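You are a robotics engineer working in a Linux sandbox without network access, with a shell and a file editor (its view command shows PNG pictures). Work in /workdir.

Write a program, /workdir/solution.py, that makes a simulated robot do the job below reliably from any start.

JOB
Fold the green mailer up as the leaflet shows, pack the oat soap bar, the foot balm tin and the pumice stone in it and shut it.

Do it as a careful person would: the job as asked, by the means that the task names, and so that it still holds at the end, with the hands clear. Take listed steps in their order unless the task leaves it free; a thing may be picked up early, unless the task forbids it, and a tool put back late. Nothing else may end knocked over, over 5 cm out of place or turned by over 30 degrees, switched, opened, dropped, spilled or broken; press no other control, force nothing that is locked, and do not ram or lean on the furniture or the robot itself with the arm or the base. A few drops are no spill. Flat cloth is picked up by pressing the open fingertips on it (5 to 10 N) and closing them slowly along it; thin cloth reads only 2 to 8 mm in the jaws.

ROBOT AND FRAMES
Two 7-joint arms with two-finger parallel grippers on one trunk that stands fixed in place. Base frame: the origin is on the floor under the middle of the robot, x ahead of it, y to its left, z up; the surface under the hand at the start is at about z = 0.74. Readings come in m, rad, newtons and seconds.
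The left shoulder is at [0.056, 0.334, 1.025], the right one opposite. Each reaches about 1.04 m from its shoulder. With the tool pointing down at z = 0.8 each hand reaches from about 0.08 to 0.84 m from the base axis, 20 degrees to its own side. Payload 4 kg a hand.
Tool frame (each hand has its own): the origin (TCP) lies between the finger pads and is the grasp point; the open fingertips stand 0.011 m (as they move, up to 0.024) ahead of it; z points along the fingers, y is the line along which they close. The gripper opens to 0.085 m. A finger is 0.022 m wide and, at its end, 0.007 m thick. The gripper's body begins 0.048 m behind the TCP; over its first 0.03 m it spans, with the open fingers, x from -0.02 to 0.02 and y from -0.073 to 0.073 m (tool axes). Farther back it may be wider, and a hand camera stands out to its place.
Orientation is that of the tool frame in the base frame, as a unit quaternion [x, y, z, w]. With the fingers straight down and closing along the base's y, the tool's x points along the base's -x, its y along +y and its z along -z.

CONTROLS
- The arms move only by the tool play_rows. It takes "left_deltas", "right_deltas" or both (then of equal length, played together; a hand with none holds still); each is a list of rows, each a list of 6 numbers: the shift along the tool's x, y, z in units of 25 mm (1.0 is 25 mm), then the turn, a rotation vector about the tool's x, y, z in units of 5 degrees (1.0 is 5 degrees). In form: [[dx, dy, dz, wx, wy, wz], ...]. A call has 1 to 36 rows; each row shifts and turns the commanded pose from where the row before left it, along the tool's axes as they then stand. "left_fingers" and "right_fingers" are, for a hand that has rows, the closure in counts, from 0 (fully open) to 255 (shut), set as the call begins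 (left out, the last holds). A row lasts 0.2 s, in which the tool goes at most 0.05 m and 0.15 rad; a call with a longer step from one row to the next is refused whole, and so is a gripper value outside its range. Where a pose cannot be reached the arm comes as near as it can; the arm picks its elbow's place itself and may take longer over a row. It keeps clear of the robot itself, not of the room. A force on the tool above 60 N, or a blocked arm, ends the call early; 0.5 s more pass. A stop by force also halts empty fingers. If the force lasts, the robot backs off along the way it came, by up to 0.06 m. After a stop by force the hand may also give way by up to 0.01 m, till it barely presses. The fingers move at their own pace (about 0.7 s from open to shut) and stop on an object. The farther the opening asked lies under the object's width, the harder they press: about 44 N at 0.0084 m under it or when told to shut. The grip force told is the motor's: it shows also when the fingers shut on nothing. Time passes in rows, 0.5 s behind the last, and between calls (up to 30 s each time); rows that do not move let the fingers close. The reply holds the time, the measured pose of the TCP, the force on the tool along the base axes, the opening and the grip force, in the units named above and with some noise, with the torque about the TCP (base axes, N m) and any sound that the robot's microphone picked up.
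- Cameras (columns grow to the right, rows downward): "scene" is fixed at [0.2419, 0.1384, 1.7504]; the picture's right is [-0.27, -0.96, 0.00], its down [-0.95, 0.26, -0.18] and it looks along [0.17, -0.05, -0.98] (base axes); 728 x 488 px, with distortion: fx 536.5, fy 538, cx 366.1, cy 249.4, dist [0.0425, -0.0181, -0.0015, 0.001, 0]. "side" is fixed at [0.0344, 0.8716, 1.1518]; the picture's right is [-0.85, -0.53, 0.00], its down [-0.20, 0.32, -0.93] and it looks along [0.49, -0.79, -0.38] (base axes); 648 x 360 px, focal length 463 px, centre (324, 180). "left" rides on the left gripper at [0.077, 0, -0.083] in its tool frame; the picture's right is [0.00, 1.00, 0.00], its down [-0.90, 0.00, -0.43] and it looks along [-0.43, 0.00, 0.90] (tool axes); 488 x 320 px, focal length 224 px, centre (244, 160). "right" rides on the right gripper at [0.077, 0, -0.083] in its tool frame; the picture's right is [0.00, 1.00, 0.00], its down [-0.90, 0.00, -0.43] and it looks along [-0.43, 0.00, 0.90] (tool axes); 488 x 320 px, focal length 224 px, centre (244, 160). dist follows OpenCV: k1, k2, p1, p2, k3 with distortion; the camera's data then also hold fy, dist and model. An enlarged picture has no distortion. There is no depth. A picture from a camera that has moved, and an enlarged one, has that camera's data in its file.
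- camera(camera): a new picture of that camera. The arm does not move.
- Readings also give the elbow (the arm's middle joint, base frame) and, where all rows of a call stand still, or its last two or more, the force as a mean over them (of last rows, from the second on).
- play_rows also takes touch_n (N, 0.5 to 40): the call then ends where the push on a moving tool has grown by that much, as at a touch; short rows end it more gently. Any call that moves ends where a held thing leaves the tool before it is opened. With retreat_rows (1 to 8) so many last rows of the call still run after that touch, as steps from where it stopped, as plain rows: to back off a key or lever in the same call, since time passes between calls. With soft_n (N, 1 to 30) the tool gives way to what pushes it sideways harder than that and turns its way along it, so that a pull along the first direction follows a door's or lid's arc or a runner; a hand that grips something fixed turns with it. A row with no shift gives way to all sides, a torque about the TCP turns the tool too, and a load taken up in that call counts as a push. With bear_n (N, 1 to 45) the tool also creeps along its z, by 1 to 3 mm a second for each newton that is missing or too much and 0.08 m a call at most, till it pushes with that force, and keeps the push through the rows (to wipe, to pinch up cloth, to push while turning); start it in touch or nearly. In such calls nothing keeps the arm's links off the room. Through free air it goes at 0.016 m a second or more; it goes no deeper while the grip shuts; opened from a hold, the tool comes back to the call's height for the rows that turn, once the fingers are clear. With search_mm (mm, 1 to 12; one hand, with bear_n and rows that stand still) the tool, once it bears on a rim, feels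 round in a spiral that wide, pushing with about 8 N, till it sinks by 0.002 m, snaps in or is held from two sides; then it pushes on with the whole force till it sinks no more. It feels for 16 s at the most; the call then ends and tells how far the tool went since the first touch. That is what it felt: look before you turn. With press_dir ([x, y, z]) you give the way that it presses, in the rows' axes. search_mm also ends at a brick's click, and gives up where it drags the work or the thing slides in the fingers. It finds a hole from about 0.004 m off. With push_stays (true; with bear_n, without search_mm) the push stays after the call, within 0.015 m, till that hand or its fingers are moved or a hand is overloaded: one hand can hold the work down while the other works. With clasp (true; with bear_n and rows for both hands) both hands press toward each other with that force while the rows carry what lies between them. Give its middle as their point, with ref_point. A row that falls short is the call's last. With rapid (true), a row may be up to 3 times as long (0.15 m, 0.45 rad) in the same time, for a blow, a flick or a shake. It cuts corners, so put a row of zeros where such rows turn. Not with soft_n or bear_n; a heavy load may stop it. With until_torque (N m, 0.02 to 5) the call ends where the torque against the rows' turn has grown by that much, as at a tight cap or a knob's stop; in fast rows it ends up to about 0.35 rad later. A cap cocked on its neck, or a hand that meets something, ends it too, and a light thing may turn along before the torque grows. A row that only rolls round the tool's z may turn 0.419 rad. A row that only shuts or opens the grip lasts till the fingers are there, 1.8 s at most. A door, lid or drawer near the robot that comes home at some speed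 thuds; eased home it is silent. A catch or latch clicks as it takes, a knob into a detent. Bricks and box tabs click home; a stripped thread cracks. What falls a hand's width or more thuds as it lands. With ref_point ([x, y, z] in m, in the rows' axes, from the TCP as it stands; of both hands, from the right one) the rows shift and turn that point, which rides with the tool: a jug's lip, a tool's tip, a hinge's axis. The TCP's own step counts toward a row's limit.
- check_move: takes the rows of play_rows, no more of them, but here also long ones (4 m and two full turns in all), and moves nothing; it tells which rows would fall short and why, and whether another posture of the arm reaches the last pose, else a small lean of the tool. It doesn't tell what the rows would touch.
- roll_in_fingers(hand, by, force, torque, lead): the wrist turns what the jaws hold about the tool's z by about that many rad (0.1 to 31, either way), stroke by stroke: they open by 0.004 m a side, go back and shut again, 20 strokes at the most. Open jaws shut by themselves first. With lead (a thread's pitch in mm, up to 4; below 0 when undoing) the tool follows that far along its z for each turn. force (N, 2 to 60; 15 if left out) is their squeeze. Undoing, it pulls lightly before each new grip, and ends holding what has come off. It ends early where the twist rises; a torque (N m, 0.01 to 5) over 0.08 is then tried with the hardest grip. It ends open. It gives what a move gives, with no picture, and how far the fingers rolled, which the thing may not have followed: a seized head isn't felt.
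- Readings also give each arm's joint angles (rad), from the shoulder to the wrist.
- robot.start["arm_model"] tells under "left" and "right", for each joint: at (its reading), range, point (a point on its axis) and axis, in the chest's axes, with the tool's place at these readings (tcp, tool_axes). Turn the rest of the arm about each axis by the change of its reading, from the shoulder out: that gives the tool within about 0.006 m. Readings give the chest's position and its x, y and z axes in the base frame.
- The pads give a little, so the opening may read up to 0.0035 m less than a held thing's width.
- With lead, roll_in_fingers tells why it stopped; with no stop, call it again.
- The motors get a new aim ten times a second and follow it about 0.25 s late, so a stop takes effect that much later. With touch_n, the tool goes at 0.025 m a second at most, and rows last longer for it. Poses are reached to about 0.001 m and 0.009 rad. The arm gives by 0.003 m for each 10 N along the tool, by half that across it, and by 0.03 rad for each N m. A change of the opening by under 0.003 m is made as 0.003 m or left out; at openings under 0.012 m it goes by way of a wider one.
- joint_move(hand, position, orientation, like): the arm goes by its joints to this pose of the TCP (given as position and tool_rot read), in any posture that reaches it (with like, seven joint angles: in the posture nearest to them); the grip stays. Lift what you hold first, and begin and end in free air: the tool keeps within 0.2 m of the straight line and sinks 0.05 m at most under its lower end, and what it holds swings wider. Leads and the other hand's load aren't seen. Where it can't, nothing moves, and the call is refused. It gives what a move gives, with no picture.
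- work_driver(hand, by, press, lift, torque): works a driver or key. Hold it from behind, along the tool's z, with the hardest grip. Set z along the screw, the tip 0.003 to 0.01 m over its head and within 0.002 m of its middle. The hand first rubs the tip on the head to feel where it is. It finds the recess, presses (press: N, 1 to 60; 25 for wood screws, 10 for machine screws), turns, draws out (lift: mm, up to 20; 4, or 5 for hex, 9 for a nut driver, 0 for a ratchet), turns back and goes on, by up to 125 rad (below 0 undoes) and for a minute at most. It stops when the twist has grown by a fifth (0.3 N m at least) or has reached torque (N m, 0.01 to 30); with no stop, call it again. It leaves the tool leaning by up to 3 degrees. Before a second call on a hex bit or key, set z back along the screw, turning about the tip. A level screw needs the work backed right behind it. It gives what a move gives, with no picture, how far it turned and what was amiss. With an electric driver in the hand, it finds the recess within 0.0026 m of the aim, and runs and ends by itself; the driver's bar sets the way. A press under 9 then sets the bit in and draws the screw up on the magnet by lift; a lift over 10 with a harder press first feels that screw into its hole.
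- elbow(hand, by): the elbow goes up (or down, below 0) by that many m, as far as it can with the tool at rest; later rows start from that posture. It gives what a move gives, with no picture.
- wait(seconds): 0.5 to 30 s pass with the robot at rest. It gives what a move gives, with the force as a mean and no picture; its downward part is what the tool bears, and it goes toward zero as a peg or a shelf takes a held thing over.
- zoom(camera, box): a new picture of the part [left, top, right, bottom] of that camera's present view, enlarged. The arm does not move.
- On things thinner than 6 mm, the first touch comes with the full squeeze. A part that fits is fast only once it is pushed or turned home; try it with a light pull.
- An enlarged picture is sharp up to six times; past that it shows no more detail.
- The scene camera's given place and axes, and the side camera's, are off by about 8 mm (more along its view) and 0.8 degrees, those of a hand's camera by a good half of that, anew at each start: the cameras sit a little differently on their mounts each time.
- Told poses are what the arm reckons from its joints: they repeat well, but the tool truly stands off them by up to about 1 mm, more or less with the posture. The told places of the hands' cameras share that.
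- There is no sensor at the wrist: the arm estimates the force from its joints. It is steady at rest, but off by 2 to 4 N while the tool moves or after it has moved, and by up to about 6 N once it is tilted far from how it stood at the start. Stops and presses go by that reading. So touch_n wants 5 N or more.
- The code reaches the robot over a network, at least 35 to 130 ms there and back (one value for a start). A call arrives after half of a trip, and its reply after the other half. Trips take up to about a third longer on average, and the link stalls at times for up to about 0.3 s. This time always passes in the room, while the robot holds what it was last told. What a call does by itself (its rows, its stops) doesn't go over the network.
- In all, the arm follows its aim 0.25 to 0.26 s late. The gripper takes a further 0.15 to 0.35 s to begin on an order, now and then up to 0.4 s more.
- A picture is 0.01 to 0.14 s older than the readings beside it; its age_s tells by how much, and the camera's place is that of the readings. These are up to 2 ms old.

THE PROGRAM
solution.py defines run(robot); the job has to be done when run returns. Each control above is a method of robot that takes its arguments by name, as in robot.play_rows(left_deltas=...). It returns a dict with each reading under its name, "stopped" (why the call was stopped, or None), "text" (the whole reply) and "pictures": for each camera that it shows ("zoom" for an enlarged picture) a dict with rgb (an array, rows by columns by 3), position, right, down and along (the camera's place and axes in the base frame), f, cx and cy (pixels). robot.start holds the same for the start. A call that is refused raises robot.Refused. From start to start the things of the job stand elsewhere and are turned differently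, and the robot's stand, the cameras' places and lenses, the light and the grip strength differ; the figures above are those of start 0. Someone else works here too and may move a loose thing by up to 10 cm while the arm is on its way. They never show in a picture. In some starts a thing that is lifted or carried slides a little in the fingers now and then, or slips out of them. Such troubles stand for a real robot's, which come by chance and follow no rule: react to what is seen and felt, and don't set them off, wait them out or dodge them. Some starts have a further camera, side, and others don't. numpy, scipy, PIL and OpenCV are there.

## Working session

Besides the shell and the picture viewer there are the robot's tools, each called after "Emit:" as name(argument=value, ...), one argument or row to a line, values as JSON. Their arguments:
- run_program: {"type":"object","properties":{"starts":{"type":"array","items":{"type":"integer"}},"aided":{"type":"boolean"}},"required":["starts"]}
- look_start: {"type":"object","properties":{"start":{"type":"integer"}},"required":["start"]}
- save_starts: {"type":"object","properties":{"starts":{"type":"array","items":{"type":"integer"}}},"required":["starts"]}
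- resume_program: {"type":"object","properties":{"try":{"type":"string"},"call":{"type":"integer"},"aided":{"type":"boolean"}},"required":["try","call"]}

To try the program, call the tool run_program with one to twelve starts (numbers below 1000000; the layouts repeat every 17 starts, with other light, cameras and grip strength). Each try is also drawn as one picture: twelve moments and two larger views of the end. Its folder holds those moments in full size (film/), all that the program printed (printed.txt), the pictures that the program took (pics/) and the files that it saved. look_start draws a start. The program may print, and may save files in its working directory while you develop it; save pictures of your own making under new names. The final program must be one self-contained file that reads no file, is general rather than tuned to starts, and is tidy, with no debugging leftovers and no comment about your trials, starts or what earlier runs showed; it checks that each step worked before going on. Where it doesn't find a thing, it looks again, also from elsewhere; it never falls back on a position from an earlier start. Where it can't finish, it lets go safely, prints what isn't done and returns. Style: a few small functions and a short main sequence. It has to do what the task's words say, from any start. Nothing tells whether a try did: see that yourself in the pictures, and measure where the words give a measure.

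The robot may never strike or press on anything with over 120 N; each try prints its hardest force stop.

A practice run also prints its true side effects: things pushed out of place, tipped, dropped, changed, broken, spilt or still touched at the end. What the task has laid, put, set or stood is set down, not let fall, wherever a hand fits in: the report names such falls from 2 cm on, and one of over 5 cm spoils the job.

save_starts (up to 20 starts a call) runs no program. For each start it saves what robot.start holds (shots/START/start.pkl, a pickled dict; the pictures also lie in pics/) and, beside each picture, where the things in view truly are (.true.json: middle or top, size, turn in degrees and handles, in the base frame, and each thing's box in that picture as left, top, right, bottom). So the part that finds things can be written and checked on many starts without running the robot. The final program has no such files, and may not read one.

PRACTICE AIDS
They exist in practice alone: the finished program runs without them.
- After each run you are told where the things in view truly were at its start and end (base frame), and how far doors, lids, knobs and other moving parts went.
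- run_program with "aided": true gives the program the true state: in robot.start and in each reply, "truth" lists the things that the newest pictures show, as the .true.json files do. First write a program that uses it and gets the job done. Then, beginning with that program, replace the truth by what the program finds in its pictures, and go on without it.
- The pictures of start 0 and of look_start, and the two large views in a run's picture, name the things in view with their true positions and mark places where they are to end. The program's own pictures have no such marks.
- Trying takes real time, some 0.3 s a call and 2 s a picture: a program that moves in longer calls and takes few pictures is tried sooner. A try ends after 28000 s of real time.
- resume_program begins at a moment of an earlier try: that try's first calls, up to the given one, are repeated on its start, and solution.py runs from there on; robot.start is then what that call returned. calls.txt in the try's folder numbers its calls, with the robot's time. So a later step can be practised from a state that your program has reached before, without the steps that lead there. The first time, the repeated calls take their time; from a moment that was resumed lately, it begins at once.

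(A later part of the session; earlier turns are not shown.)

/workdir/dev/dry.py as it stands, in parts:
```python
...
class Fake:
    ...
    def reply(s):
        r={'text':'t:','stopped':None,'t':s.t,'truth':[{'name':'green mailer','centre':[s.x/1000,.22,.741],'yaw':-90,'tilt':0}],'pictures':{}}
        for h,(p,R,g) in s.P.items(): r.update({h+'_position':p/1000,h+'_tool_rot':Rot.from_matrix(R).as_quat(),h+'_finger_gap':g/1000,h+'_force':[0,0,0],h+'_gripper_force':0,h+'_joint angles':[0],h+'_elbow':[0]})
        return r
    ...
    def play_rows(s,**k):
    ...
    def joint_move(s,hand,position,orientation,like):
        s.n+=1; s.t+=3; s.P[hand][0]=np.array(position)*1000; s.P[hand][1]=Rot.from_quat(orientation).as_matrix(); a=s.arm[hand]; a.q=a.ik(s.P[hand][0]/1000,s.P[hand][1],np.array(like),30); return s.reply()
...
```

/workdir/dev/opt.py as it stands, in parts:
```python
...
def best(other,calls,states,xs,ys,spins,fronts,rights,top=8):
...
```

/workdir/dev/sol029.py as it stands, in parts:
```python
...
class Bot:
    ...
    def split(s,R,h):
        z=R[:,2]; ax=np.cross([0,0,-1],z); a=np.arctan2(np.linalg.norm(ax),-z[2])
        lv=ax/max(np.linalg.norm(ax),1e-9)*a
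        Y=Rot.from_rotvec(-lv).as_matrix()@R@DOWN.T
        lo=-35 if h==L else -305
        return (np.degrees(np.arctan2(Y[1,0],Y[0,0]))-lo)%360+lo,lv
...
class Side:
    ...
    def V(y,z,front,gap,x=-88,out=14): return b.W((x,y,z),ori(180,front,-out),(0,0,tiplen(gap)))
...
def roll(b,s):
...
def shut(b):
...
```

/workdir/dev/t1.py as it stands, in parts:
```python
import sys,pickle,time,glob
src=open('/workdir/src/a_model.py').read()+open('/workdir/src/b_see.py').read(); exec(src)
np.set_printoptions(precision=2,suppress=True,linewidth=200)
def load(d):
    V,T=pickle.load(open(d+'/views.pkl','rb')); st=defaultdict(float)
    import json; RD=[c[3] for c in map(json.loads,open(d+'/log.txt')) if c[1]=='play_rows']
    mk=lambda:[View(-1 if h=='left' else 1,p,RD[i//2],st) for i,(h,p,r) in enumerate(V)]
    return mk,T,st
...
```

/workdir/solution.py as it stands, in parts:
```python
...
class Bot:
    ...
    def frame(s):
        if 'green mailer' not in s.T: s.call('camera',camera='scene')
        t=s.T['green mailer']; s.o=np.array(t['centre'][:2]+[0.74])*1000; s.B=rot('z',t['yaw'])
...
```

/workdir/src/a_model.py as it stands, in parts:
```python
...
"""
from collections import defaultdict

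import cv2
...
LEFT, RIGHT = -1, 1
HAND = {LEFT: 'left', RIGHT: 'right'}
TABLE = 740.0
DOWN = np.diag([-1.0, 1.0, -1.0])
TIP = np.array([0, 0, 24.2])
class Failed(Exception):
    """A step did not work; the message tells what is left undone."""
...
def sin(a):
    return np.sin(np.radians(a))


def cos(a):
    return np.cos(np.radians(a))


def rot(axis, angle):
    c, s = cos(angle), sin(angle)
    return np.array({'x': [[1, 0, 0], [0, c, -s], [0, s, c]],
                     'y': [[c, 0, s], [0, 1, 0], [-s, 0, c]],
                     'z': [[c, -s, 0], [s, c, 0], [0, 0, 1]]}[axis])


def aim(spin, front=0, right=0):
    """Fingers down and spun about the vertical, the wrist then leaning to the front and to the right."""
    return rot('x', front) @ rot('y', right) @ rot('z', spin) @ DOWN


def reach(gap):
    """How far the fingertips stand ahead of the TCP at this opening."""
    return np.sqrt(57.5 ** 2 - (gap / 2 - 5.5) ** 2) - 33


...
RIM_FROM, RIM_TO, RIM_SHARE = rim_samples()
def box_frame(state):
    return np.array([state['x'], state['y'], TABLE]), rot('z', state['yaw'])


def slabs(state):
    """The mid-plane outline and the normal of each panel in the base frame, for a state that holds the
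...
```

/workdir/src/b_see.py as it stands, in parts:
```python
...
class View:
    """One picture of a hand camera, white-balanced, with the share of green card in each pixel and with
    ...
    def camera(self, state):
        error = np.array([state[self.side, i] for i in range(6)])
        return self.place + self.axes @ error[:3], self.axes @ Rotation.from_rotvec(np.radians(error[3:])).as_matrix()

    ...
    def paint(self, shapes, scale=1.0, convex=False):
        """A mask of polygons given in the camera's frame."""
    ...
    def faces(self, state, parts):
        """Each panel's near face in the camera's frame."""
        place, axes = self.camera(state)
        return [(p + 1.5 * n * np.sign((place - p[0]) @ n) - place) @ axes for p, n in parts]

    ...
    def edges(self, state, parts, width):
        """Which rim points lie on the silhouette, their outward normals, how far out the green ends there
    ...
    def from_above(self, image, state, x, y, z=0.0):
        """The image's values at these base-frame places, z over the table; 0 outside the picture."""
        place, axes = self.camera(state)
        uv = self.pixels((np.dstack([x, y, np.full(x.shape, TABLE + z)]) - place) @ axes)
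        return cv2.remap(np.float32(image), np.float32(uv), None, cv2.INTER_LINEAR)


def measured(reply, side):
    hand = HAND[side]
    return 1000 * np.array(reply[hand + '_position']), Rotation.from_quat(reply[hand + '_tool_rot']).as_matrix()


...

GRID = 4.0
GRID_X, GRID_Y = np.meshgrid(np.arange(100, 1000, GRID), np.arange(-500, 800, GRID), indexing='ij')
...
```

View /workdir/dev/a.png

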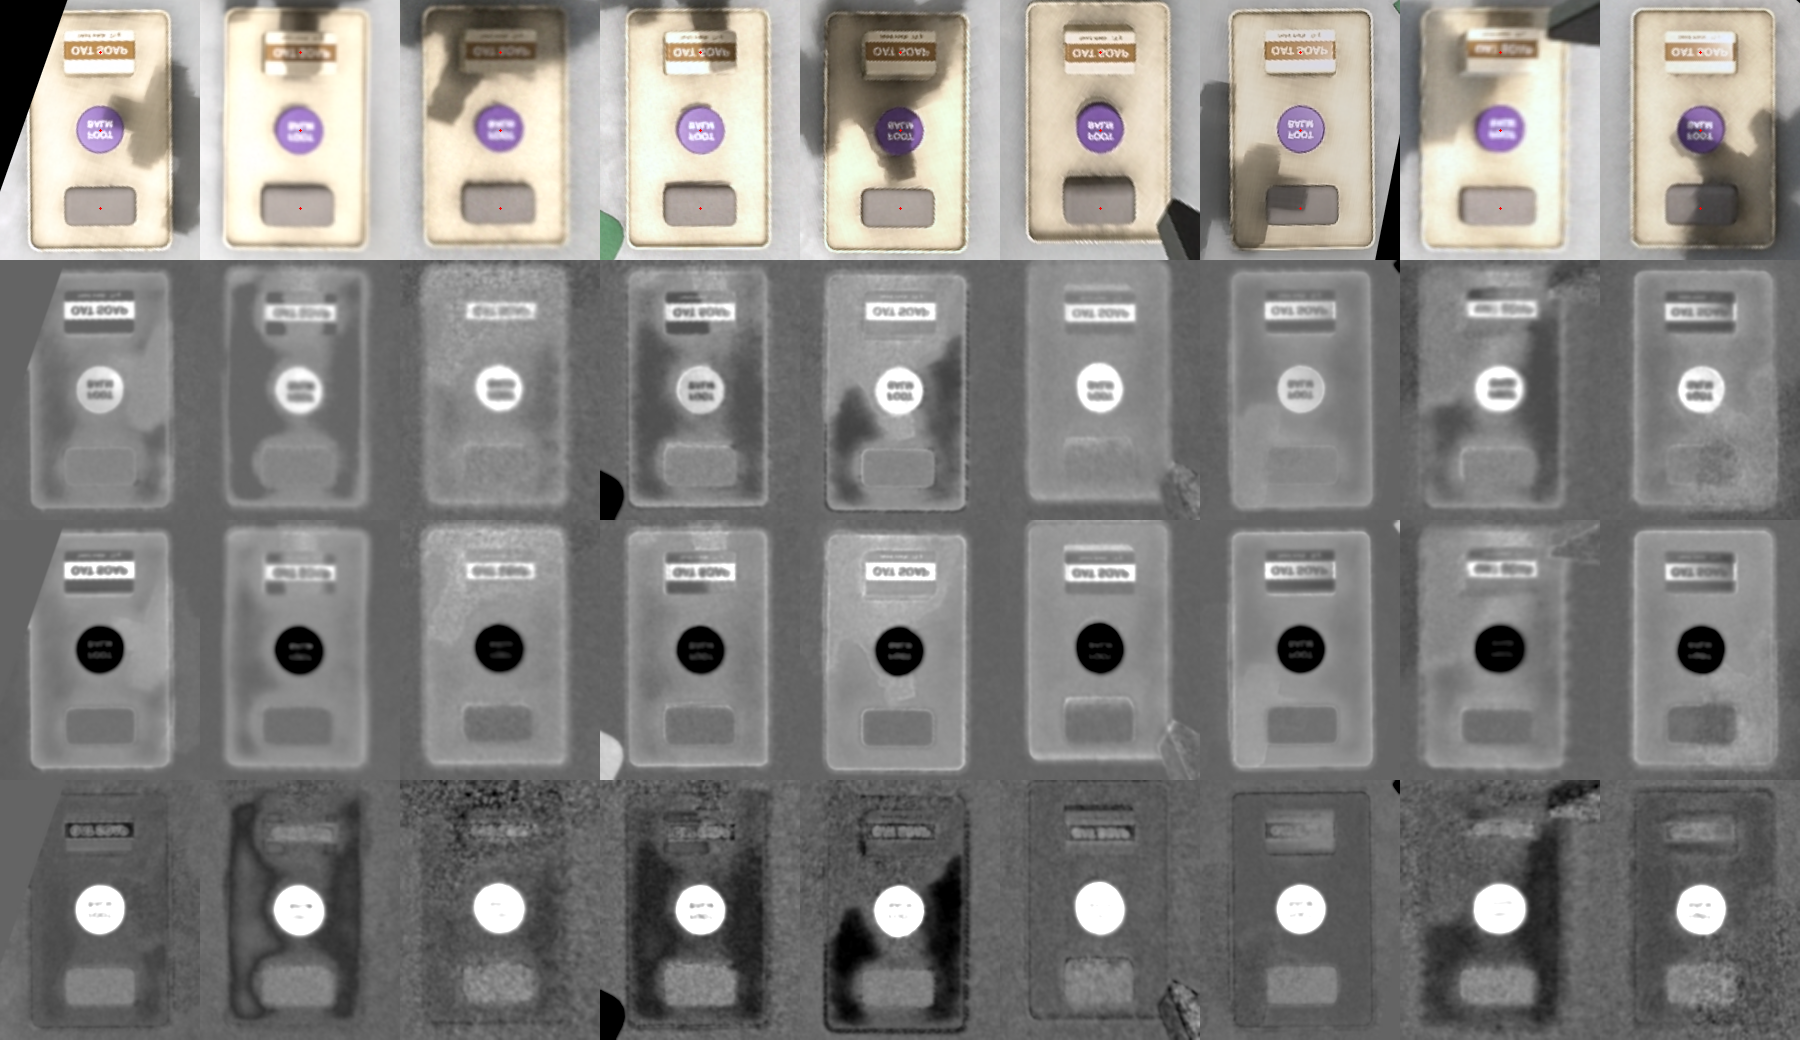

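```bash
cd /workdir && python3 - <<'E'
s=open('src/b_see.py').read()
s=s[:s.index("GRID = 4.0")]+'''def clash(views, state):
    """How many pixels differ between the model's silhouette and the green that is seen."""
    parts = slabs(state)
    return sum(np.sum((abs(v.paint(v.faces(state, parts), 0.25) / 255 - v.green[2::4, 2::4]) > 0.5) & v.free[2::4, 2::4])
               for v in views)


# ---------------------------------------------------------------- seeing the table and the things

GRID = 4.0
GRID_X, GRID_Y = np.meshgrid(np.arange(100, 1000, GRID), np.arange(-500, 800, GRID), indexing='ij')


def table_map(views, state, image_of, x=GRID_X, y=GRID_Y, z=0.0):
    """The mean over the views of an image of theirs, laid onto a level grid; nan where none shows it."""
    total = sum(v.from_above(image_of(v) * v.free, state, x, y, z) for v in views)
    weight = sum(v.from_above(v.free, state, x, y, z) for v in views)
    return np.where(weight > 0.5, total / np.maximum(weight, 0.5), np.nan)


def best_match(votes, x, y, stencil_of, yaws):
    """The score, x, y and yaw at which a turned stencil gathers the most votes."""
    found = []
    for yaw in yaws:
        score = cv2.filter2D(np.float32(np.nan_to_num(votes)), -1, np.float32(stencil_of(yaw)), borderType=cv2.BORDER_CONSTANT)
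        at = np.unravel_index(score.argmax(), score.shape)
        found.append((score[at], x[at], y[at], yaw))
    return max(found)


def slab_stencil(length, width, corner, inner, outer, pitch, yaw):
    """Gives the mean within a rounded rectangle, to a depth of inner, less the mean of a band round it."""
    half = int((np.hypot(length, width) / 2 + outer) / pitch)
    x, y = pitch * np.mgrid[-half:half + 1, -half:half + 1]
    u = abs(x * cos(yaw) + y * sin(yaw)) - length / 2 + corner
    v = abs(y * cos(yaw) - x * sin(yaw)) - width / 2 + corner
    distance = np.hypot(u.clip(0), v.clip(0)) + np.maximum(u, v).clip(None, 0) - corner
    within = lambda d: np.clip((d - distance) / pitch + 0.5, 0, 1)
    inside, outside = within(0) - within(-inner), within(outer) - within(0)
    return inside / inside.sum() - outside / outside.sum()


def find_blank(views, state):
    """The flat blank's x, y and yaw, by a search of the whole table."""
    def stencil(yaw, half=75):
        mask = np.zeros((2 * half + 1,) * 2, np.float32)
        for points, _ in slabs(defaultdict(float, yaw=yaw)):
            cv2.fillPoly(mask, [np.int32(np.round(points[:, 1::-1] / GRID + half))], 1)
        return mask
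    votes = table_map(views, state, lambda v: v.green) - 0.5
    return dict(zip(('x', 'y', 'yaw'), best_match(votes, GRID_X, GRID_Y, stencil, range(-270, 90, 5))[1:]))


def cells(points):
    """The row and column of the table's grid for base-frame points."""
    index = np.round((np.asarray(points)[..., :2] - (GRID_X[0, 0], GRID_Y[0, 0])) / GRID)
    return np.int32(np.clip(index, 0, np.array(GRID_X.shape) - 1))


def distance_to(polygons):
    mask = np.ones(GRID_X.shape, np.uint8)
    for polygon in polygons:
        cv2.fillPoly(mask, [cells(polygon)[:, ::-1].copy()], 0)
    return cv2.distanceTransform(mask, cv2.DIST_L2, 5) * GRID


def tints(view):
    """The logarithms of red over green and of green over blue."""
    r, g, b = cv2.split(np.log(cv2.GaussianBlur(view.rgb, (0, 0), 0.8) + 8))
    return r - g, g - b


class Table:
    """The table's near edge, the tray, and how much room there is round the tray and the leaflet."""

    def __init__(self, views, state):
        warm = table_map(views, state, lambda v: sum(tints(v)))
        light = table_map(views, state, lambda v: np.log(v.rgb[..., 1] + 10))
        bare = distance_to([points for points, _ in slabs(state)]) > 8
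        near = bare & (abs(GRID_Y - state['y']) < 450)
        rise = lambda image, most: np.nan_to_num(np.roll(image, -2, 0) - np.roll(image, 2, 0)).clip(-most, most)
        onto_table = (rise(light, 0.5) - 2 * rise(warm, 0.25)) * near * (GRID_X < state['x'])
        self.edge = GRID_X[onto_table.sum(1).argmax(), 0]
        rim = lambda yaw: slab_stencil(250, 150, 12, 10, 12, GRID, yaw)
        cream = warm.clip(0, 0.15) * bare * (GRID_X > self.edge + 4)
        score, x, y, yaw = best_match(cream, GRID_X, GRID_Y, rim, range(0, 180, 3))
        if score < 0.06:
            raise Failed('the tray is not found')
        self.tray = np.array([x, y])
        self.to_tray = distance_to([cv2.boxPoints(((x, y), (250, 150), yaw))])
        drawn = (table_map(views, state, lambda v: v.green) > 0.2) & near & (GRID_X > state['x'] + 100)
        drawn = cv2.morphologyEx(np.uint8(drawn), cv2.MORPH_OPEN, np.ones((3, 3), np.uint8)) > 0
        leaflet = [cv2.convexHull(np.float32(np.c_[GRID_X[drawn], GRID_Y[drawn]]))[:, 0]] if drawn.any() else []
        self.clearance = np.minimum(self.to_tray, distance_to(leaflet) - 40)

    def room(self, outline, x, y, yaw):
        """The least distance from the tray and the leaflet of box-frame points, for arrays of x and y."""
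        places = np.stack([x, y], -1)[..., None, :] + outline @ rot('z', yaw)[:2, :2].T
        index = cells(places)
        return self.clearance[index[..., 0], index[..., 1]].min(-1)


def purple(view):
    return np.clip(-tints(view)[1] / 0.2, 0, 1)


def brown(view):
    return np.clip((sum(tints(view)) - 0.38) / 0.25, 0, 1)


def stony(view):
    red, yellow = tints(view)
    pink = np.clip((1.5 * red - yellow) / 0.06, -0.3, 1.3) * (red > 0)
    return pink * (1 - np.clip(3 * purple(view), 0, 1)) * (1 - brown(view))


# name: (width, height, its telling colour, that patch's length, width and corner radius, its depths below the top)
THINGS = {'pumice stone': (40, 22, stony, (73, 39, 8), (3, 18)),
          'oat soap bar': (44, 23, brown, (69, 18, 1), (0,)),
          'foot balm tin': (48, 21, purple, (48, 48, 24), (0, 5))}


def find_thing(name, views, state, around, radius, floor):
    """The x, y and yaw of a thing that lies so high over the table near that place, or None."""
    _, height, colour, patch, depths = THINGS[name]
    yaws = range(0, 180, 6) if patch[0] > patch[1] else [0]
    for pitch in 3.0, 1.0:
        steps = np.arange(-radius, radius + 1, pitch)
        x, y = np.meshgrid(around[0] + steps, around[1] + steps, indexing='ij')
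        votes = np.min([table_map(views, state, colour, x, y, floor + height - d) for d in depths], axis=0)
        score, *around, yaw = best_match(votes, x, y, lambda a: slab_stencil(*patch, 30, 9, pitch, a), yaws)
        radius, yaws = 60, yaw + np.arange(-6, 7) if len(yaws) > 1 else yaws
    return np.array([*around, yaw, score]) if score > 0.3 else None
'''
open('src/b_see.py','w').write(s)
E
cat > dev/t2.py <<'E'
exec(open('/workdir/dev/t1.py').read().split("if __name__")[0])
cal=pickle.load(open('/workdir/dev/cal.pkl','rb')); ims=[]; TB={}
for d in cal:
    mk,T,st=load(d); st.update(cal[d]); V=mk(); t=Table(V[:4],st); TB[int(d.split('start')[1])]=(t.__dict__,dict(st))
    rgb=np.uint8(np.nan_to_num(np.dstack([table_map(V[:4],st,lambda v:v.rgb[...,c]) for c in(2,1,0)])).clip(0,255))
    k=np.uint8(t.clearance<=0); rgb[k>cv2.erode(k,np.ones((3,3),np.uint8))]=(0,0,255); rgb[abs(GRID_X-t.edge)<1]=(255,0,0)
    ims.append(rgb[::-1,::-1]); print(d[-7:],t.edge,t.tray-np.array(T['foot balm tin']['centre'][:2])*1000)
    for i in(1,3,5):
        o=''
        for n in THINGS:
            f=find_thing(n,[V[i]],st,t.tray,250,4)
            if f is not None: f-=[*np.array(T[n]['centre'][:2])*1000,T[n]['yaw'],0]; f[2]=(f[2]+90)%180-90 if 'tin' not in n else 0
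            o+=f' {n[:4]} {None if f is None else f.round(1).tolist()}'
        print('    ',o)
pickle.dump(TB,open('/workdir/dev/tables.pkl','wb'))
ims.append(ims[0]*0); cv2.imwrite('/workdir/dev/a.png',np.vstack([np.hstack(ims[:5]),np.hstack(ims[5:])]))
E
python3 dev/t2.py
```

```text
_start1 224.0 [-1.  0.]
      pumi [0.0, 0.0, 0.0, 0.8] oat  [-2.0, 0.0, -1.0, 0.3] foot [-1.0, 0.0, 0.0, 0.8]
      pumi [0.0, 0.0, -1.0, 0.9] oat  [-1.0, 1.0, -1.0, 0.5] foot [-1.0, 1.0, 0.0, 0.9]
      pumi None oat  [-1.0, 2.0, -1.0, 0.5] foot [-1.0, 1.0, 0.0, 0.9]
start10 324.0 [ 5. -4.]
      pumi [0.0, -1.0, 1.0, 0.8] oat  None foot [0.0, -1.0, 0.0, 0.8]
      pumi [1.0, 0.0, 1.0, 0.9] oat  None foot [1.0, 0.0, 0.0, 0.9]
      pumi [0.0, -1.0, 1.0, 0.8] oat  None foot [0.0, 0.0, 0.0, 0.8]
start12 276.0 [-3. -4.]
      pumi [-2.0, -1.0, -1.0, 0.7] oat  None foot [-1.0, -2.0, 0.0, 0.8]
      pumi [-2.0, 0.0, -3.0, 0.8] oat  None foot [-1.0, 0.0, 0.0, 0.9]
      pumi [1.0, -3.0, -3.0, 0.6] oat  [0.0, -1.0, 0.0, 0.3] foot [0.0, 0.0, 0.0, 0.9]
start13 320.0 [ 2. -4.]
      pumi [-2.0, 0.0, -2.0, 0.8] oat  None foot [0.0, -1.0, 0.0, 0.8]
      pumi [-2.0, 0.0, 0.0, 1.0] oat  [-1.0, 0.0, 0.0, 0.3] foot [0.0, -1.0, 0.0, 0.9]
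      pumi [-5.0, 7.0, -9.0, 0.3] oat  [-1.0, 1.0, 0.0, 0.5] foot [0.0, 0.0, 0.0, 0.9]
_start2 224.0 [-1. -3.]
      pumi [-2.0, 1.0, 0.0, 0.8] oat  [-1.0, 1.0, 0.0, 0.5] foot [0.0, 0.0, 0.0, 0.8]
      pumi [-1.0, 1.0, -1.0, 0.8] oat  [-1.0, 0.0, 0.0, 0.5] foot [0.0, 0.0, 0.0, 0.8]
      pumi [-3.0, 3.0, 0.0, 0.7] oat  [-2.0, 1.0, 0.0, 0.5] foot [-2.0, 2.0, 0.0, 0.6]
_start3 372.0 [ 2. -1.]
      pumi [6.0, -3.0, -3.0, 0.7] oat  None foot [0.0, -1.0, 0.0, 0.9]
      pumi [5.0, 0.0, -1.0, 0.6] oat  [0.0, 0.0, 0.0, 0.4] foot [0.0, 0.0, 0.0, 0.9]
      pumi [1.0, -5.0, 0.0, 0.6] oat  [0.0, 1.0, 0.0, 0.5] foot [0.0, 0.0, 0.0, 0.9]
_start4 276.0 [1. 0.]
      pumi [0.0, 2.0, -1.0, 0.9] oat  None foot [-1.0, 1.0, 0.0, 0.8]
      pumi [1.0, 0.0, -1.0, 0.9] oat  None foot [1.0, 0.0, 0.0, 0.9]
      pumi [0.0, 1.0, 0.0, 0.5] oat  [0.0, 1.0, -1.0, 0.5] foot [0.0, 2.0, 0.0, 0.9]Traceback (most recent call last):
  File "/workdir/dev/t2.py", line 4, in <module>
    mk,T,st=load(d); st.update(cal[d]); V=mk(); t=Table(V[:4],st); TB[int(d.split('start')[1])]=(t.__dict__,dict(st))
                                                  ~~~~~^^^^^^^^^^
  File "<string>", line 350, in __init__
Failed: the tray is not found
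```

```bash
cd /workdir && cat runs/*/printed.txt | grep '^   >' | sed 's/^   >[0-9]* //; s/[0-9.-]\+/N/g' | sort | uniq -c | sort -rn | head -24 | cut -c1-260
```

```text
     53 stops so far: N, the hardest at N N
     16 right hand out of reach, approached as far as the arm can: row N (row N: joint N at its end (N is at the shoulder); short by N m and N rad)
     10 right hand out of reach, approached as far as the arm can: row N (row N: joint N, N at its end (N is at the shoulder); short by N m and N rad)
      6 stopped in row N (right hand): the force on the tool changed by as much as was asked; the commanded pose now lies on the row's line, as far along as the tool got
      2 stopped in row N (left hand): the held thing left the tool; the commanded pose is now the measured one
      2 left hand out of reach, approached as far as the arm can: row N (row N: joint N at its end (N is at the shoulder); short by N m and N rad)
      2 heard: click, click
      1 stopped in row N (right hand): the held thing left the tool; the commanded pose is now the measured one
      1 stopped in row N (left hand): the force on the tool passed its limit at N N (the readings are from after the stop); the commanded pose is now the measured one
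```

```bash
cd /workdir && python3 - <<'E'
s=open('src/b_see.py').read()
s=s.replace("""    return np.clip((sum(tints(view)) - 0.38) / 0.25, 0, 1)
""","""    red, yellow = tints(view)
    return np.clip((red + yellow - 0.34) / 0.2, 0, 1)
""")
s=s.replace("""        votes = np.min([table_map(views, state, colour, x, y, floor + height - d) for d in depths], axis=0)
""","""        votes = np.min([table_map(views, state, colour, x, y, floor + height - d) for d in depths], axis=0)
        if colour is not stony:
            votes = cv2.morphologyEx(np.float32(np.nan_to_num(votes)), cv2.MORPH_CLOSE, np.ones((int(9 / pitch),) * 2))
""").replace("if score < 0.06:","print('tray score',score)\n        if score < 0.03:")
open('src/b_see.py','w').write(s)
E
python3 dev/t2.py | cut -c1-120 | awk '/^ /{n++; if(n%3==2)print; next}{print}'; sed -i "/tray score/d" src/b_see.py
```

```text
tray score 0.08469855
_start1 224.0 [-1.  0.]
      pumi [0.0, 0.0, -1.0, 0.9] oat  [-1.0, 1.0, -1.0, 0.9] foot [-1.0, 1.0, 0.0, 0.9]
tray score 0.07950456
start10 324.0 [ 5. -4.]
      pumi [1.0, 0.0, 1.0, 0.9] oat  [0.0, 1.0, 0.0, 0.4] foot [1.0, 0.0, 0.0, 0.9]
tray score 0.0839711
start12 276.0 [-3. -4.]
      pumi [-2.0, 0.0, -3.0, 0.8] oat  [-1.0, 1.0, 0.0, 0.5] foot [-1.0, 0.0, 0.0, 0.9]
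tray score 0.07064408
start13 320.0 [ 2. -4.]
      pumi [-2.0, 0.0, 0.0, 1.0] oat  [-1.0, 0.0, 0.0, 0.7] foot [0.0, -1.0, 0.0, 0.9]
tray score 0.0900502
_start2 224.0 [-1. -3.]
      pumi [-1.0, 1.0, -1.0, 0.8] oat  [-1.0, 0.0, 0.0, 0.9] foot [0.0, 0.0, 0.0, 0.9]
tray score 0.08414358
_start3 372.0 [ 2. -1.]
      pumi [5.0, 0.0, -1.0, 0.6] oat  [0.0, 1.0, 0.0, 0.8] foot [0.0, 0.0, 0.0, 0.9]
tray score 0.084979914
_start4 276.0 [1. 0.]
      pumi [1.0, 0.0, -1.0, 0.9] oat  [-1.0, -13.0, -2.0, 0.3] foot [1.0, 0.0, 0.0, 0.9]
tray score 0.056741223
_start5 220.0 [ 1. -6.]
      pumi [-1.0, -1.0, -1.0, 1.0] oat  None foot [-2.0, -1.0, 0.0, 0.9]
tray score 0.087115884
_start9 228.0 [ 2. -3.]
      pumi [1.0, -1.0, 1.0, 0.8] oat  None foot [0.0, 0.0, 0.0, 0.9]
```

View /workdir/dev/a.png

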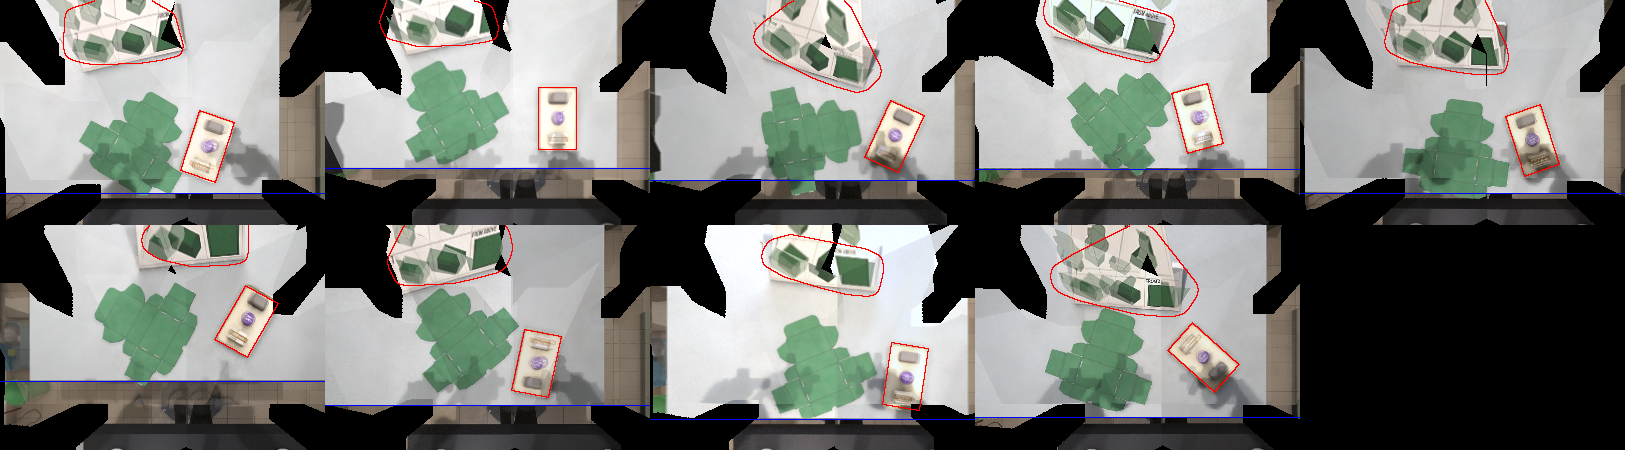

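```bash
cd /workdir && cat > src/c_rig.py <<'E'


# ---------------------------------------------------------------- moving the hands

def pose(place, R, point=TIP):
    """The tool pose that puts a point of the tool at a place."""
    return np.array(place, float) - R @ point, R


def spin_and_lean(side, R):
    """A tool's turn about the vertical, within that wrist's own range, and its lean as a rotation vector."""
    axis = np.cross([0, 0, -1], R[:, 2])
    lean = axis / max(np.linalg.norm(axis), 1e-9) * np.arctan2(np.linalg.norm(axis), -R[2, 2])
    upright = Rotation.from_rotvec(-lean).as_matrix() @ R @ DOWN
    least = -60 if side == LEFT else -270
    return (np.degrees(np.arctan2(upright[1, 0], upright[0, 0])) - least) % 360 + least, lean


def fine_path(side, poses, step, turn):
    """The poses after the first, filled in so that none is more than a step and a turn from the one before."""
    path = []
    for (p0, R0), (p1, R1) in zip(poses, poses[1:]):
        (spin0, lean0), (spin1, lean1) = spin_and_lean(side, R0), spin_and_lean(side, R1)
        angle = np.hypot(spin1 - spin0, np.degrees(np.linalg.norm(lean1 - lean0)))
        count = max(1, int(np.ceil(max(np.linalg.norm(p1 - p0) / step, angle / turn) - 1e-3)))
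        while True:
            shares = np.arange(count + 1) / count
            turns = [Rotation.from_rotvec(lean0 + t * (lean1 - lean0)).as_matrix() @ aim(spin0 + t * (spin1 - spin0)) for t in shares]
            if max(Rotation.from_matrix(a.T @ b).magnitude() for a, b in zip(turns, turns[1:])) < 0.145:
                break
            count += 1
        path += [(p0 + t * (p1 - p0), R) for t, R in zip(shares[1:], turns[1:])]
    return path


def rows(poses):
    return [np.r_[R0.T @ (p1 - p0) / 25, Rotation.from_matrix(R0.T @ R1).as_rotvec(degrees=True) / 5].tolist()
            for (p0, R0), (p1, R1) in zip(poses, poses[1:])]


class Rig:
    """The two hands, moved by poses in the box frame, and what is known about the mailer."""

    def __init__(self, robot):
        self.robot, self.reply = robot, robot.start
        self.goal = {side: measured(self.reply, side) for side in HAND}
        self.state = defaultdict(float)
        self.springy = set()
        self.table = None

    def local(self, p, R):
        origin, B = box_frame(self.state)
        return B.T @ (p - origin), B.T @ R

    def world(self, p, R):
        origin, B = box_frame(self.state)
        return origin + B @ p, B @ R

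    def shifted(self, side, x, y, z):
        p, R = self.local(*self.goal[side])
        return p + (x, y, z), R

    def gap(self, side):
        return 1000 * self.reply[HAND[side] + '_finger_gap']

    def posture(self, side, target):
        """Goes to a pose with the elbow out and the wrist in the middle of its range."""
        p, R = self.world(*target)
        spin = np.radians(spin_and_lean(side, R)[0])
        like = [-0.7, 1.2, -1.5, 2.1, 1.25, 1.35, 1.77 - spin] if side == LEFT else [0.5, 1.2, -1.2, 1.3, 1.1, 1.35, 1.57 + spin]
        self.reply = self.robot.joint_move(hand=HAND[side], position=(p / 1000).tolist(), like=[float(q) for q in like],
                                           orientation=Rotation.from_matrix(R).as_quat().tolist())
        if self.reply['stopped']:
            self.goal[side] = measured(self.reply, side)
            raise Failed(self.reply['stopped'])
        self.goal[side] = p, R

    def move(self, ways, gaps=None, step=44, turn=8, still=0, **options):
        """Plays the hands' ways together. The openings are set as the move begins."""
        gaps = gaps or {}
        paths = {side: fine_path(side, [self.goal[side]] + ([self.world(*p) for p in ways.get(side, [])] or [self.goal[side]]), step, turn)
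                 for side in {*ways, *gaps}}
        count = max(map(len, paths.values())) + still
        paths = {side: path + path[-1:] * (count - len(path)) for side, path in paths.items()}
        fingers = {HAND[side] + '_fingers': round(255 * (1 - gap / 85)) for side, gap in gaps.items()}
        return self.play(paths, fingers, options)

    def play(self, paths, fingers, options, hitches=0):
        """Returns False if the move ended at a touch that was asked for."""
        deltas = {HAND[side] + '_deltas': rows([self.goal[side]] + path[:36]) for side, path in paths.items()}
        self.reply = self.robot.play_rows(**deltas, **fingers, **options)
        stopped = self.reply['stopped'] or ''
        if stopped or 'out of reach' in self.reply['text']:
            self.goal.update({side: measured(self.reply, side) for side in paths})
            if 'touch_n' in options and 'as was asked' in self.reply['text']:
                return False
            if hitches > 1 or stopped and 'left the tool' not in self.reply['text']:
                raise Failed(stopped or 'a pose is out of reach')
            row = re.search(r'stopped in row (\d+)', self.reply['text'])
            rest = {side: path[int(row[1]) - 1 if row else min(len(path), 36) - 1:] for side, path in paths.items()}
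            paths = {side: fine_path(side, [self.goal[side]] + path, 45, 8.3) for side, path in rest.items()}
            count = max(map(len, paths.values()))
            return self.play({side: p[:1] * (count - len(p)) + p for side, p in paths.items()}, {}, options, hitches + 1)
        self.goal.update({side: path[:36][-1] for side, path in paths.items()})
        rest = {side: path[36:] for side, path in paths.items() if len(path) > 36}
        return self.play(rest, {}, options, hitches) if rest else True

    def go(self, side, way=(), gap=None, **options):
        return self.move({side: way}, None if gap is None else {side: gap}, **options)

    def views(self, sides=HAND):
        return [View(side, self.robot.camera(camera=HAND[side])['pictures'][HAND[side]], self.reply, self.state) for side in sides]

    def settle(self, angles):
        """Notes creases that are held at known angles from now on."""
        self.state.update(angles)
        self.springy -= set(angles)

    def look(self, expected=None, sides=HAND):
        """Finds the mailer's place and its free creases' angles anew; expected gives those that were just moved."""
        expected, views = expected or {}, self.views(sides)
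        self.springy |= set(expected)
        spread = {'x': 10, 'y': 10, 'yaw': 4, **{name: 15 if name in expected else 5 for name in self.springy}}
        guesses = [defaultdict(float, {**self.state, **angles}) for angles in ([expected, {}] if expected else [{}])]
        state, share = min((fit(views, guess, spread) for guess in guesses), key=lambda found: clash(views, found[0]))
        if share < 0.6:
            state, share = min((fit(views, guess, spread) for guess in likely_places(views, guesses[0])),
                               key=lambda found: clash(views, found[0]))
        if share < 0.4:
            raise Failed('the mailer is not seen as it should be')
        self.state = state
        return views

    def arrive(self, ways, gaps=None, expected=None):
        """Moves, looks, and follows the mailer if it is not where it was thought to be."""
        self.move(ways, gaps)
        self.look(expected)
        for _ in range(3):
            if all(np.linalg.norm(self.world(*way[-1])[0] - self.goal[side][0]) < 10 for side, way in ways.items()):
                break
            self.move({side: way[-1:] for side, way in ways.items()})
            self.look()

    def let_go(self):
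        """Frees whatever the hands hold and draws them back and up."""
        self.move({}, {side: min(self.gap(side) + 14, 85) for side in HAND}, still=2)
        ways = {}
        for side in HAND:
            p, R = self.local(*self.goal[side])
            ways[side] = [(p - 60 * R[:, 2], R), (p - 60 * R[:, 2] + (0, 0, max(0, 160 - p[2])), R)]
        self.move(ways, step=20)
E
python3 - <<'E'
s=open('/workdir/src/b_see.py').read()
s=s.replace('''

# ---------------------------------------------------------------- seeing the table''','''

def likely_places(views, state, count=4):
    """The shifted and turned states near this one that suit the pictures best."""
    shifts = range(-125, 126, 25)
    states = [defaultdict(float, {**state, 'x': state['x'] + x, 'y': state['y'] + y, 'yaw': state['yaw'] + turn})
              for x in shifts for y in shifts for turn in (-30, -15, 0, 15, 30)]
    return [state] + sorted(states, key=lambda s: clash(views, s))[:count]


# ---------------------------------------------------------------- seeing the table''')
s=s.replace("return np.clip((red + yellow - 0.34) / 0.2, 0, 1)","return np.clip((red + yellow - 0.2) / 0.25, 0, 1) * (red > 0.08) * (yellow > 0.08)")
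s=s.replace("* (1 - brown(view))","* np.clip((0.4 - red - yellow) / 0.1, 0, 1)")
s=s.replace("return np.array([*around, yaw, score]) if score > 0.3 else None","return np.array([*around, yaw]) if score > 0.3 else None")
open('/workdir/src/b_see.py','w').write(s)
s=open('/workdir/src/a_model.py').read()
s=s.replace("from collections import defaultdict\n","import re\nfrom collections import defaultdict\n")
open('/workdir/src/a_model.py','w').write(s)
E
cat > src/d_fold.py <<'E'


# ---------------------------------------------------------------- finding the blank and laying it square

def above(rig, x, y, z, spin):
    """A hand that points straight down, given in the base frame."""
    return rig.local(np.array([x, y, z], float), aim(spin))


def survey(rig):
    """Finds the blank, the tray and the leaflet, and calibrates both hand cameras on the blank."""
    rig.posture(LEFT, above(rig, 430, 330, 1060, 0))
    rig.posture(RIGHT, above(rig, 430, -130, 1060, 0))
    cameras = {(side, i): 5 if i < 3 else 0.5 for side in HAND for i in range(6)}
    for shift in 0, 60, -40:
        views = []
        for spin, left, right in (0, 330, -130), (90, 190, -90):
            rig.move({LEFT: [above(rig, 440 + shift, left, 1045, spin)], RIGHT: [above(rig, 440 + shift, right, 1045, -spin)]}, {LEFT: 85, RIGHT: 85})
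            views += rig.views()
        rig.state.update(find_blank(views[2:], rig.state))
        x, y, _ = rig.world(np.array([0, 40, 0]), DOWN)[0].clip((380, 100, 0), (480, 230, 0))
        for spin, ahead in (90, 0), (-20, 30):
            rig.move({side: [above(rig, x + ahead, y - 130 * side, 930, -spin * side)] for side in HAND})
            views += rig.views()
        state, share = fit(views, rig.state, {'x': 30, 'y': 30, 'yaw': 8, **cameras}, (24, 24, 12, 12, 6, 6, 4, 4, 3, 3))
        if share > 0.9:
            rig.state, rig.table = state, Table(views[:4], state)
            return
    raise Failed('the flat blank is not found')


def flat_outline():
    corners = np.vstack([points for points, _ in slabs(defaultdict(float))])[:, :2]
    return (corners[RIM_FROM] + RIM_SHARE * (corners[RIM_TO] - corners[RIM_FROM]))[::2]


def work_place(table):
    """Where to fold: x while the lid still lies flat, x after that, and y. The fingers need room at the edges."""
    work = max(440, table.edge + 145)
    outline = np.vstack([flat_outline(), [(-50, 303), (0, 303), (255, -20), (255, 20)]])
    x, y = np.meshgrid(np.arange(table.edge + 65, work + 1, 5), np.arange(215, 400, 5))
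    room = np.minimum(table.room(outline, x, y, -90), table.room(outline[outline[:, 1] < 112], 0 * x + work, y, -90))
    cost = (work - x) + 2 * y + 50 * (5 - room).clip(0)
    return x.flat[cost.argmin()], work, y.flat[cost.argmin()]


def next_place(table, state, goal):
    """The next x, y and yaw on the blank's way to the goal, clear of the tray and the leaflet."""
    outline, steps = flat_outline(), np.arange(-150, 151, 10)
    turn = np.clip(-90 - state['yaw'], -26, 26)
    x, y = np.meshgrid(goal[0] + steps, goal[1] + steps)
    cost = np.hypot(x - goal[0], y - goal[1]) + 5 * (table.edge + 25 + 125 * abs(cos(state['yaw'] + turn)) - x).clip(0)
    room = table.room(outline, state['x'], state['y'], state['yaw'])
    for t in 0.25, 0.5, 0.75, 1:
        there = table.room(outline, state['x'] + t * (x - state['x']), state['y'] + t * (y - state['y']), state['yaw'] + t * turn)
        cost += 10 * (min(room + 15 * t, 10 + abs(turn) / 3) - there).clip(0)
    return x.flat[cost.argmin()], y.flat[cost.argmin()], state['yaw'] + turn


def square_up(rig):
    """Both hands press on the side walls and slide and turn the blank until its lid points away from the robot."""
    def pressing(side, z, x=None, y=None, yaw=None):
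        origin, B = box_frame(rig.state if x is None else {'x': x, 'y': y, 'yaw': yaw})
        R = aim(-30) if side == RIGHT else aim(30)
        lean = rot('z', -90) @ (rot('x', 12) @ rot('y', 18) if side == RIGHT else rot('y', -8)) @ rot('z', 90)
        return rig.local(*pose(origin + B @ (125 * side, 0, z), lean @ R))

    goal = np.array(work_place(rig.table))[[0, 2]]
    for _ in range(12):
        rig.arrive({side: [rig.shifted(side, 0, 0, 20), pressing(side, 80)] for side in HAND}, {LEFT: 0, RIGHT: 0})
        start = np.array([rig.state[k] for k in ('x', 'y', 'yaw')])
        if np.linalg.norm(start[:2] - goal) < 8 and abs(start[2] + 90) < 3:
            return
        end = np.array(next_place(rig.table, rig.state, goal))
        way = (end - start) * (1, 1, 1.35)
        count = int(max(abs(way[2]) / 4, np.linalg.norm(way[:2]) / 12)) + 1
        rig.move({side: [pressing(side, 12)] for side in HAND})
        rig.move({side: [pressing(side, -5)] + [pressing(side, -5, *start + way * i / count) for i in range(1, count + 1)] for side in HAND}, step=12)
        rig.state.update(zip(('x', 'y', 'yaw'), end))
    raise Failed('the blank does not come square')


# ---------------------------------------------------------------- folding the box

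class Crease:
    """Tool poses for the panels beyond one crease of the floor, with the jaws across that crease."""

    def __init__(self, turn, offset, length, along=0, side=0):
        self.turn, self.offset, self.length, self.along = rot('z', turn), offset, length, along
        self.flip, self.rolls = side or 1, -side or 1

    def at(self, u, z, lean, roll=0, yaw=0, point=None):
        """u outward from the crease and z up, the wrist leaning outward; by default for the outer pad's corner."""
        point = np.array(point or (9 * self.rolls, -25, reach(50))) * (self.flip, self.flip, 1)
        R = rot('z', yaw * self.rolls) @ aim(0 if self.flip > 0 else 180, lean, roll * self.rolls)
        return pose(self.turn @ (self.along, -self.offset - u, z), self.turn @ R, point)

    def under(self, angle, inset, lean, roll=24, yaw=2):
        """The pad's corner so far under the free edge of the panels, raised to that angle."""
        radius = self.length - inset
        return self.at(radius * cos(angle), radius * sin(angle) - 1, lean, roll, yaw)

    def hover(self):
        return [self.at(self.length + 10, z, 4) for z in (70, 10)]

    def landed(self):
        return self.at(self.length + 10, -1.5, 4, yaw=-2)

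    def scoop(self, inset, angles):
        """The pad presses on the cut edge, lifts it by friction and rolls its corner under it."""
        return [self.under(angle, inset, 4, roll, -2) for angle, roll in zip((0, 0) + angles, (0, 0, 0, 10, 24))]


def holding(side, x, y, front, out):
    """The way of a hand that comes from its own side to hold the floor down, and its pose as it presses."""
    R = aim(90 - 150 * side, front, side * out)
    return [pose((x, y, 12), R, TIP + (0, 0, 60)), pose((x, y, 12), R)], pose((x, y, -6), R)


def raise_back(rig):
    """Lifts the lid's far edge and swings it well past upright, as the card springs back."""
    crease, R = Crease(180, 54, 214.5, 25), aim(0, 33, 20)
    for side in HAND:
        rig.posture(side, pose((150 * side, 0, 200), aim(90 - 90 * side)))
    rig.arrive({LEFT: crease.hover()[:1], RIGHT: [pose((20, -42, 60), R)]}, {LEFT: 50})
    for attempt in range(3):
        rig.move({LEFT: crease.hover(), RIGHT: [pose((20, -42, 12 if attempt == 0 else -3), R)]})
        rig.move({LEFT: [crease.landed()], RIGHT: [pose((20, -42, -3), R)]}, step=5)
        rig.look()
        rig.go(LEFT, crease.scoop(5 + 2 * attempt, (2, 4, 7)) + [crease.under(11, 3, 16, 24, 0), crease.under(16, 1, 27)], step=6, turn=5)
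        up = [crease.under(a, 1 + (a - 24) / 9, 27) for a in (24, 30, 36, 42)]
        up += [crease.under(*k) for k in ((48, 6, 28, 22, 2), (54, 14, 30, 15, 0), (60, 22, 30, 8, 0))]
        over = [crease.under(a, 25, 25 - 0.3 * (a - 68), 0, 0) for a in (*range(68, 133, 8), *range(124, 63, -6))]
        rig.go(LEFT, up + over + [crease.under(64, -30, 25, 0, 0)], step=27)
        rig.go(LEFT, [pose((-30, 150, 275), aim(180))])
        rig.look({'back': 58, 'lid': 6, 'tuck': 2})
        if rig.state['back'] > 40:
            break
    else:
        raise Failed('the back wall does not rise')
    ahead = work_place(rig.table)[1] - rig.state['x']
    if ahead > 5:
        rig.go(RIGHT, [rig.shifted(RIGHT, *box_frame(rig.state)[1].T @ (ahead, 0, 0))], step=12)
        rig.state['x'] += ahead
        rig.look()


def raise_front(rig):
    crease = Crease(0, 54, 58, 28)
    way, press = holding(LEFT, 0, 25, 10, 35)
    rig.move({LEFT: [pose((-30, 120, 270), aim(180)), pose((-60, 0, 230), aim(210, 5, -20)), *way],
              RIGHT: [rig.shifted(RIGHT, 0, -10, 30), *crease.hover()]}, {LEFT: 0, RIGHT: 50})
    for attempt in range(3):
        rig.move({LEFT: [press], RIGHT: [crease.landed()]}, step=5)
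        rig.look()
        rig.go(RIGHT, crease.scoop(9 + 2 * attempt, (6, 10, 15)) + [crease.under(17, 9, 20, 24, 0), crease.under(20, 9, 40)], step=5, turn=6)
        swing = [crease.under(a, 12, 42, 15, 0) for a in (42, 55, 68, *range(80, 131, 10), *range(120, 49, -10))]
        rig.go(RIGHT, [crease.under(30, 11, 42), *swing, crease.under(45, -25, 42, 15, 0)], step=12)
        rig.look({'front': 66})
        if rig.state['front'] > 45:
            return
        rig.go(RIGHT, crease.hover())
    raise Failed('the front wall does not rise')


def fold_ears(rig, side, leave):
    """One hand holds the floor while the other sweeps the two ears of its side inwards."""
    def tip(end, x, y, z, out, front=0):
        return pose((side * x, end * y, z), aim(90 - 90 * side, front * (end > 0), side * out))

    way, press = holding(LEFT, -65, 5, 15, 28) if side == RIGHT else holding(RIGHT, 48, -8, 2, 22)
    rig.move({side: leave[side] + [tip(-1, 150, 102, 40, 38)], -side: leave[-side] + way}, {LEFT: 0, RIGHT: 0})
    rig.go(-side, [press], step=6)
    rig.look()
    for end, ear in (-1, 'front ear'), (1, 'back ear'):
        at, back = (lambda *k: tip(end, *k)), end > 0
        rig.go(side, [at(160, -20, 80, 30), at(170, 70, 45, 38), at(150, 102, 30, 38)] * back + [at(116, 100, 16, 38)])
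        rig.go(side, [at(116, 80, 16, 36), at(114, 60, 18, 32, 8), at(108, 42, 22, 20 + 8 * back, 22), at(92, 30, 24, 10, 24),
                      at(74, 31, 23, 0, 22), at(57, 43 + 4 * back, 22 - 3 * back, 0, 12)], step=10)
        rig.go(side, [at(74, 31, 26, 0, 18), at(92, 24, 30, 10, 20), at(110, 5, 40, 15, 15), at(130, 0, 70, 25, 10)], step=12)
        rig.look({(ear, side): 78})
        if rig.state[ear, side] < 50:
            raise Failed(f'the {HAND[side]} {ear} is not folded in')


def fold_right_ears(rig):
    fold_ears(rig, RIGHT, {RIGHT: [rig.shifted(RIGHT, 30, -10, 10)], LEFT: [rig.shifted(LEFT, 0, 0, 15)]})


def fold_left_ears(rig):
    fold_ears(rig, LEFT, {LEFT: [rig.shifted(LEFT, -30, -10, 50), pose((-160, -40, 90), aim(200, 10, -35))],
                          RIGHT: [pose((110, -5, 110), aim(-30, 10, 22))]})


def at_right_ears(x, back, gap):
    return pose((x, 11, 14), aim(90, 35), (0, 0, reach(gap) + back))


def stand_walls(rig):
    """The left hand draws the front and back walls upright by their ears; the right pinches its ears together."""
    def jaws(x, y, z, front, gap):
        return pose((x, y, z), aim(180, front, -14), (0, 0, reach(gap)))

    rig.arrive({LEFT: [jaws(-105, 12, 110, -7, 85), jaws(-92, 12, 80, -7, 85)],
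                RIGHT: [rig.shifted(RIGHT, 15, -5, 75), pose((125, -45, 110), aim(20, 20, 20)), pose((120, -70, 110), aim(90, 30, 10))]},
               {LEFT: 85, RIGHT: 0})
    rig.go(LEFT, [jaws(-92, 12, 63.5, -7, 85), jaws(-91, -5, 62, -7, 85), jaws(-91, -5, 57, 0, 85)], step=6, turn=4)
    for x, y, z, front, gap in (-90, 0, 54, 4, 62), (-89, 6, 50, 9, 44), (-88, 6, 45, 13, 26), (-87, 7, 39.5, 15, 14):
        rig.go(LEFT, [jaws(x, y, z, front, gap)], gap, still=1)
    rig.look({'front': 89, 'back': 88, **{(ear, s): 86 for ear in ('front ear', 'back ear') for s in HAND}})
    if min(rig.state['front'], rig.state['back']) < 78:
        raise Failed('the front and back walls do not stand upright')
    rig.go(RIGHT, [at_right_ears(88, 75, 28), at_right_ears(88, 50, 28)], 28)
    rig.go(RIGHT, [at_right_ears(88, 0, 28)], step=12)
    rig.go(RIGHT, [at_right_ears(85, 0, 3)], 0, still=3)


def lift_side(rig, side, leave):
    """Scoops a side wall off the table and bends it enough to stay clear of it."""
    crease = Crease(90 * side, 88.3, 120.2, 0, side)
    for attempt in range(3):
        rig.go(side, leave * (attempt == 0) + crease.hover(), 50)
        rig.look()
        rig.go(side, [crease.landed()], step=5)
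        rig.go(side, crease.scoop(6 + 2 * attempt, (2.9, 4.8, 7.2)) + [crease.under(11, 6, 18, 24, 0), crease.under(15, 6, 34)], step=5, turn=6)
        up = [crease.under(23, 8, 40), crease.under(33, 10, 40), crease.under(44, 10, 40, 16), crease.under(54, 10, 38, 15, 0)]
        rig.go(side, up + [crease.under(a, inset, 40, 15, 0) for a, inset in ((44, 10), (33, 10), (24, 6), (20, -25), (30, -50))], step=20)
        rig.look({('outer', side): 26, ('top', side): 2, ('inner', side): 2})
        if rig.state['outer', side] > 15:
            return
    raise Failed(f'the {HAND[side]} wall does not rise')


def roll_side(rig, side):
    """Pushes the side wall upright, rolls its inner half over the ears and pinches it until the tabs click."""
    crease = Crease(90 * side, 88.3, 120.2, -5 * side, side)

    def pad(u, z, lean, gap):
        return crease.at(u, z, lean, 15, point=(0, gap / 2, reach(gap)))

    rig.go(side, [pad(150, 60, 48, 0), pad(135, 22, 48, 0)], 0)
    rig.go(side, [pad(100, 20, 48, 0)] + [pad(86 * cos(a), 86 * sin(a), 48 - (a - 20) / 3.5, 0) for a in (20, 32, 44, 56, 66)], step=15)
    rig.go(side, [pad(11, 92, 30, 48)], 48, still=1)
    rig.go(side, [pad(-10, 96, 27, 48), pad(-31, 85, 20, 48), pad(-42, 65, 10, 48), pad(-44, 49, 4, 48), pad(-43, 36, 0, 48)], step=9)
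    heard = ''
    for u, z, gap in (-33.5, 30, 36), (-21.5, 26, 24), (-12.5, 25, 15), (-8.5, 25, 10), (-7.5, 25, 8):
        rig.go(side, [pad(u, z, 0, gap)], gap, still=1 + (gap == 8))
        heard += rig.reply['text']
    rig.go(side, [pad(-7.5, 20, 0, 8)], step=2.5)
    if 'click' not in heard + rig.reply['text']:
        raise Failed(f'the tabs of the {HAND[side]} wall do not click')
    rig.settle({('outer', side): 90, ('top', side): 85, ('inner', side): 95, ('front ear', side): 90, ('back ear', side): 90})


def roll_left_wall(rig):
    lift_side(rig, LEFT, [rig.shifted(LEFT, -12, -12, 50)])
    roll_side(rig, LEFT)


def roll_right_wall(rig):
    rig.go(RIGHT, gap=24, still=2)
    rig.go(RIGHT, [at_right_ears(87, 0, 24), at_right_ears(88, 75, 24)], step=25)
    lift_side(rig, RIGHT, [pose((150, -40, 90), aim(60, 20, 15))])
    roll_side(rig, RIGHT)
    rig.settle({'front': 89, 'back': 90})


def finish_box(rig):
    """Both hands slide the box to where the right one can pack it, then press the wall tops flat."""
    grips = {side: rig.shifted(side, 0, 0, 4) for side in HAND}
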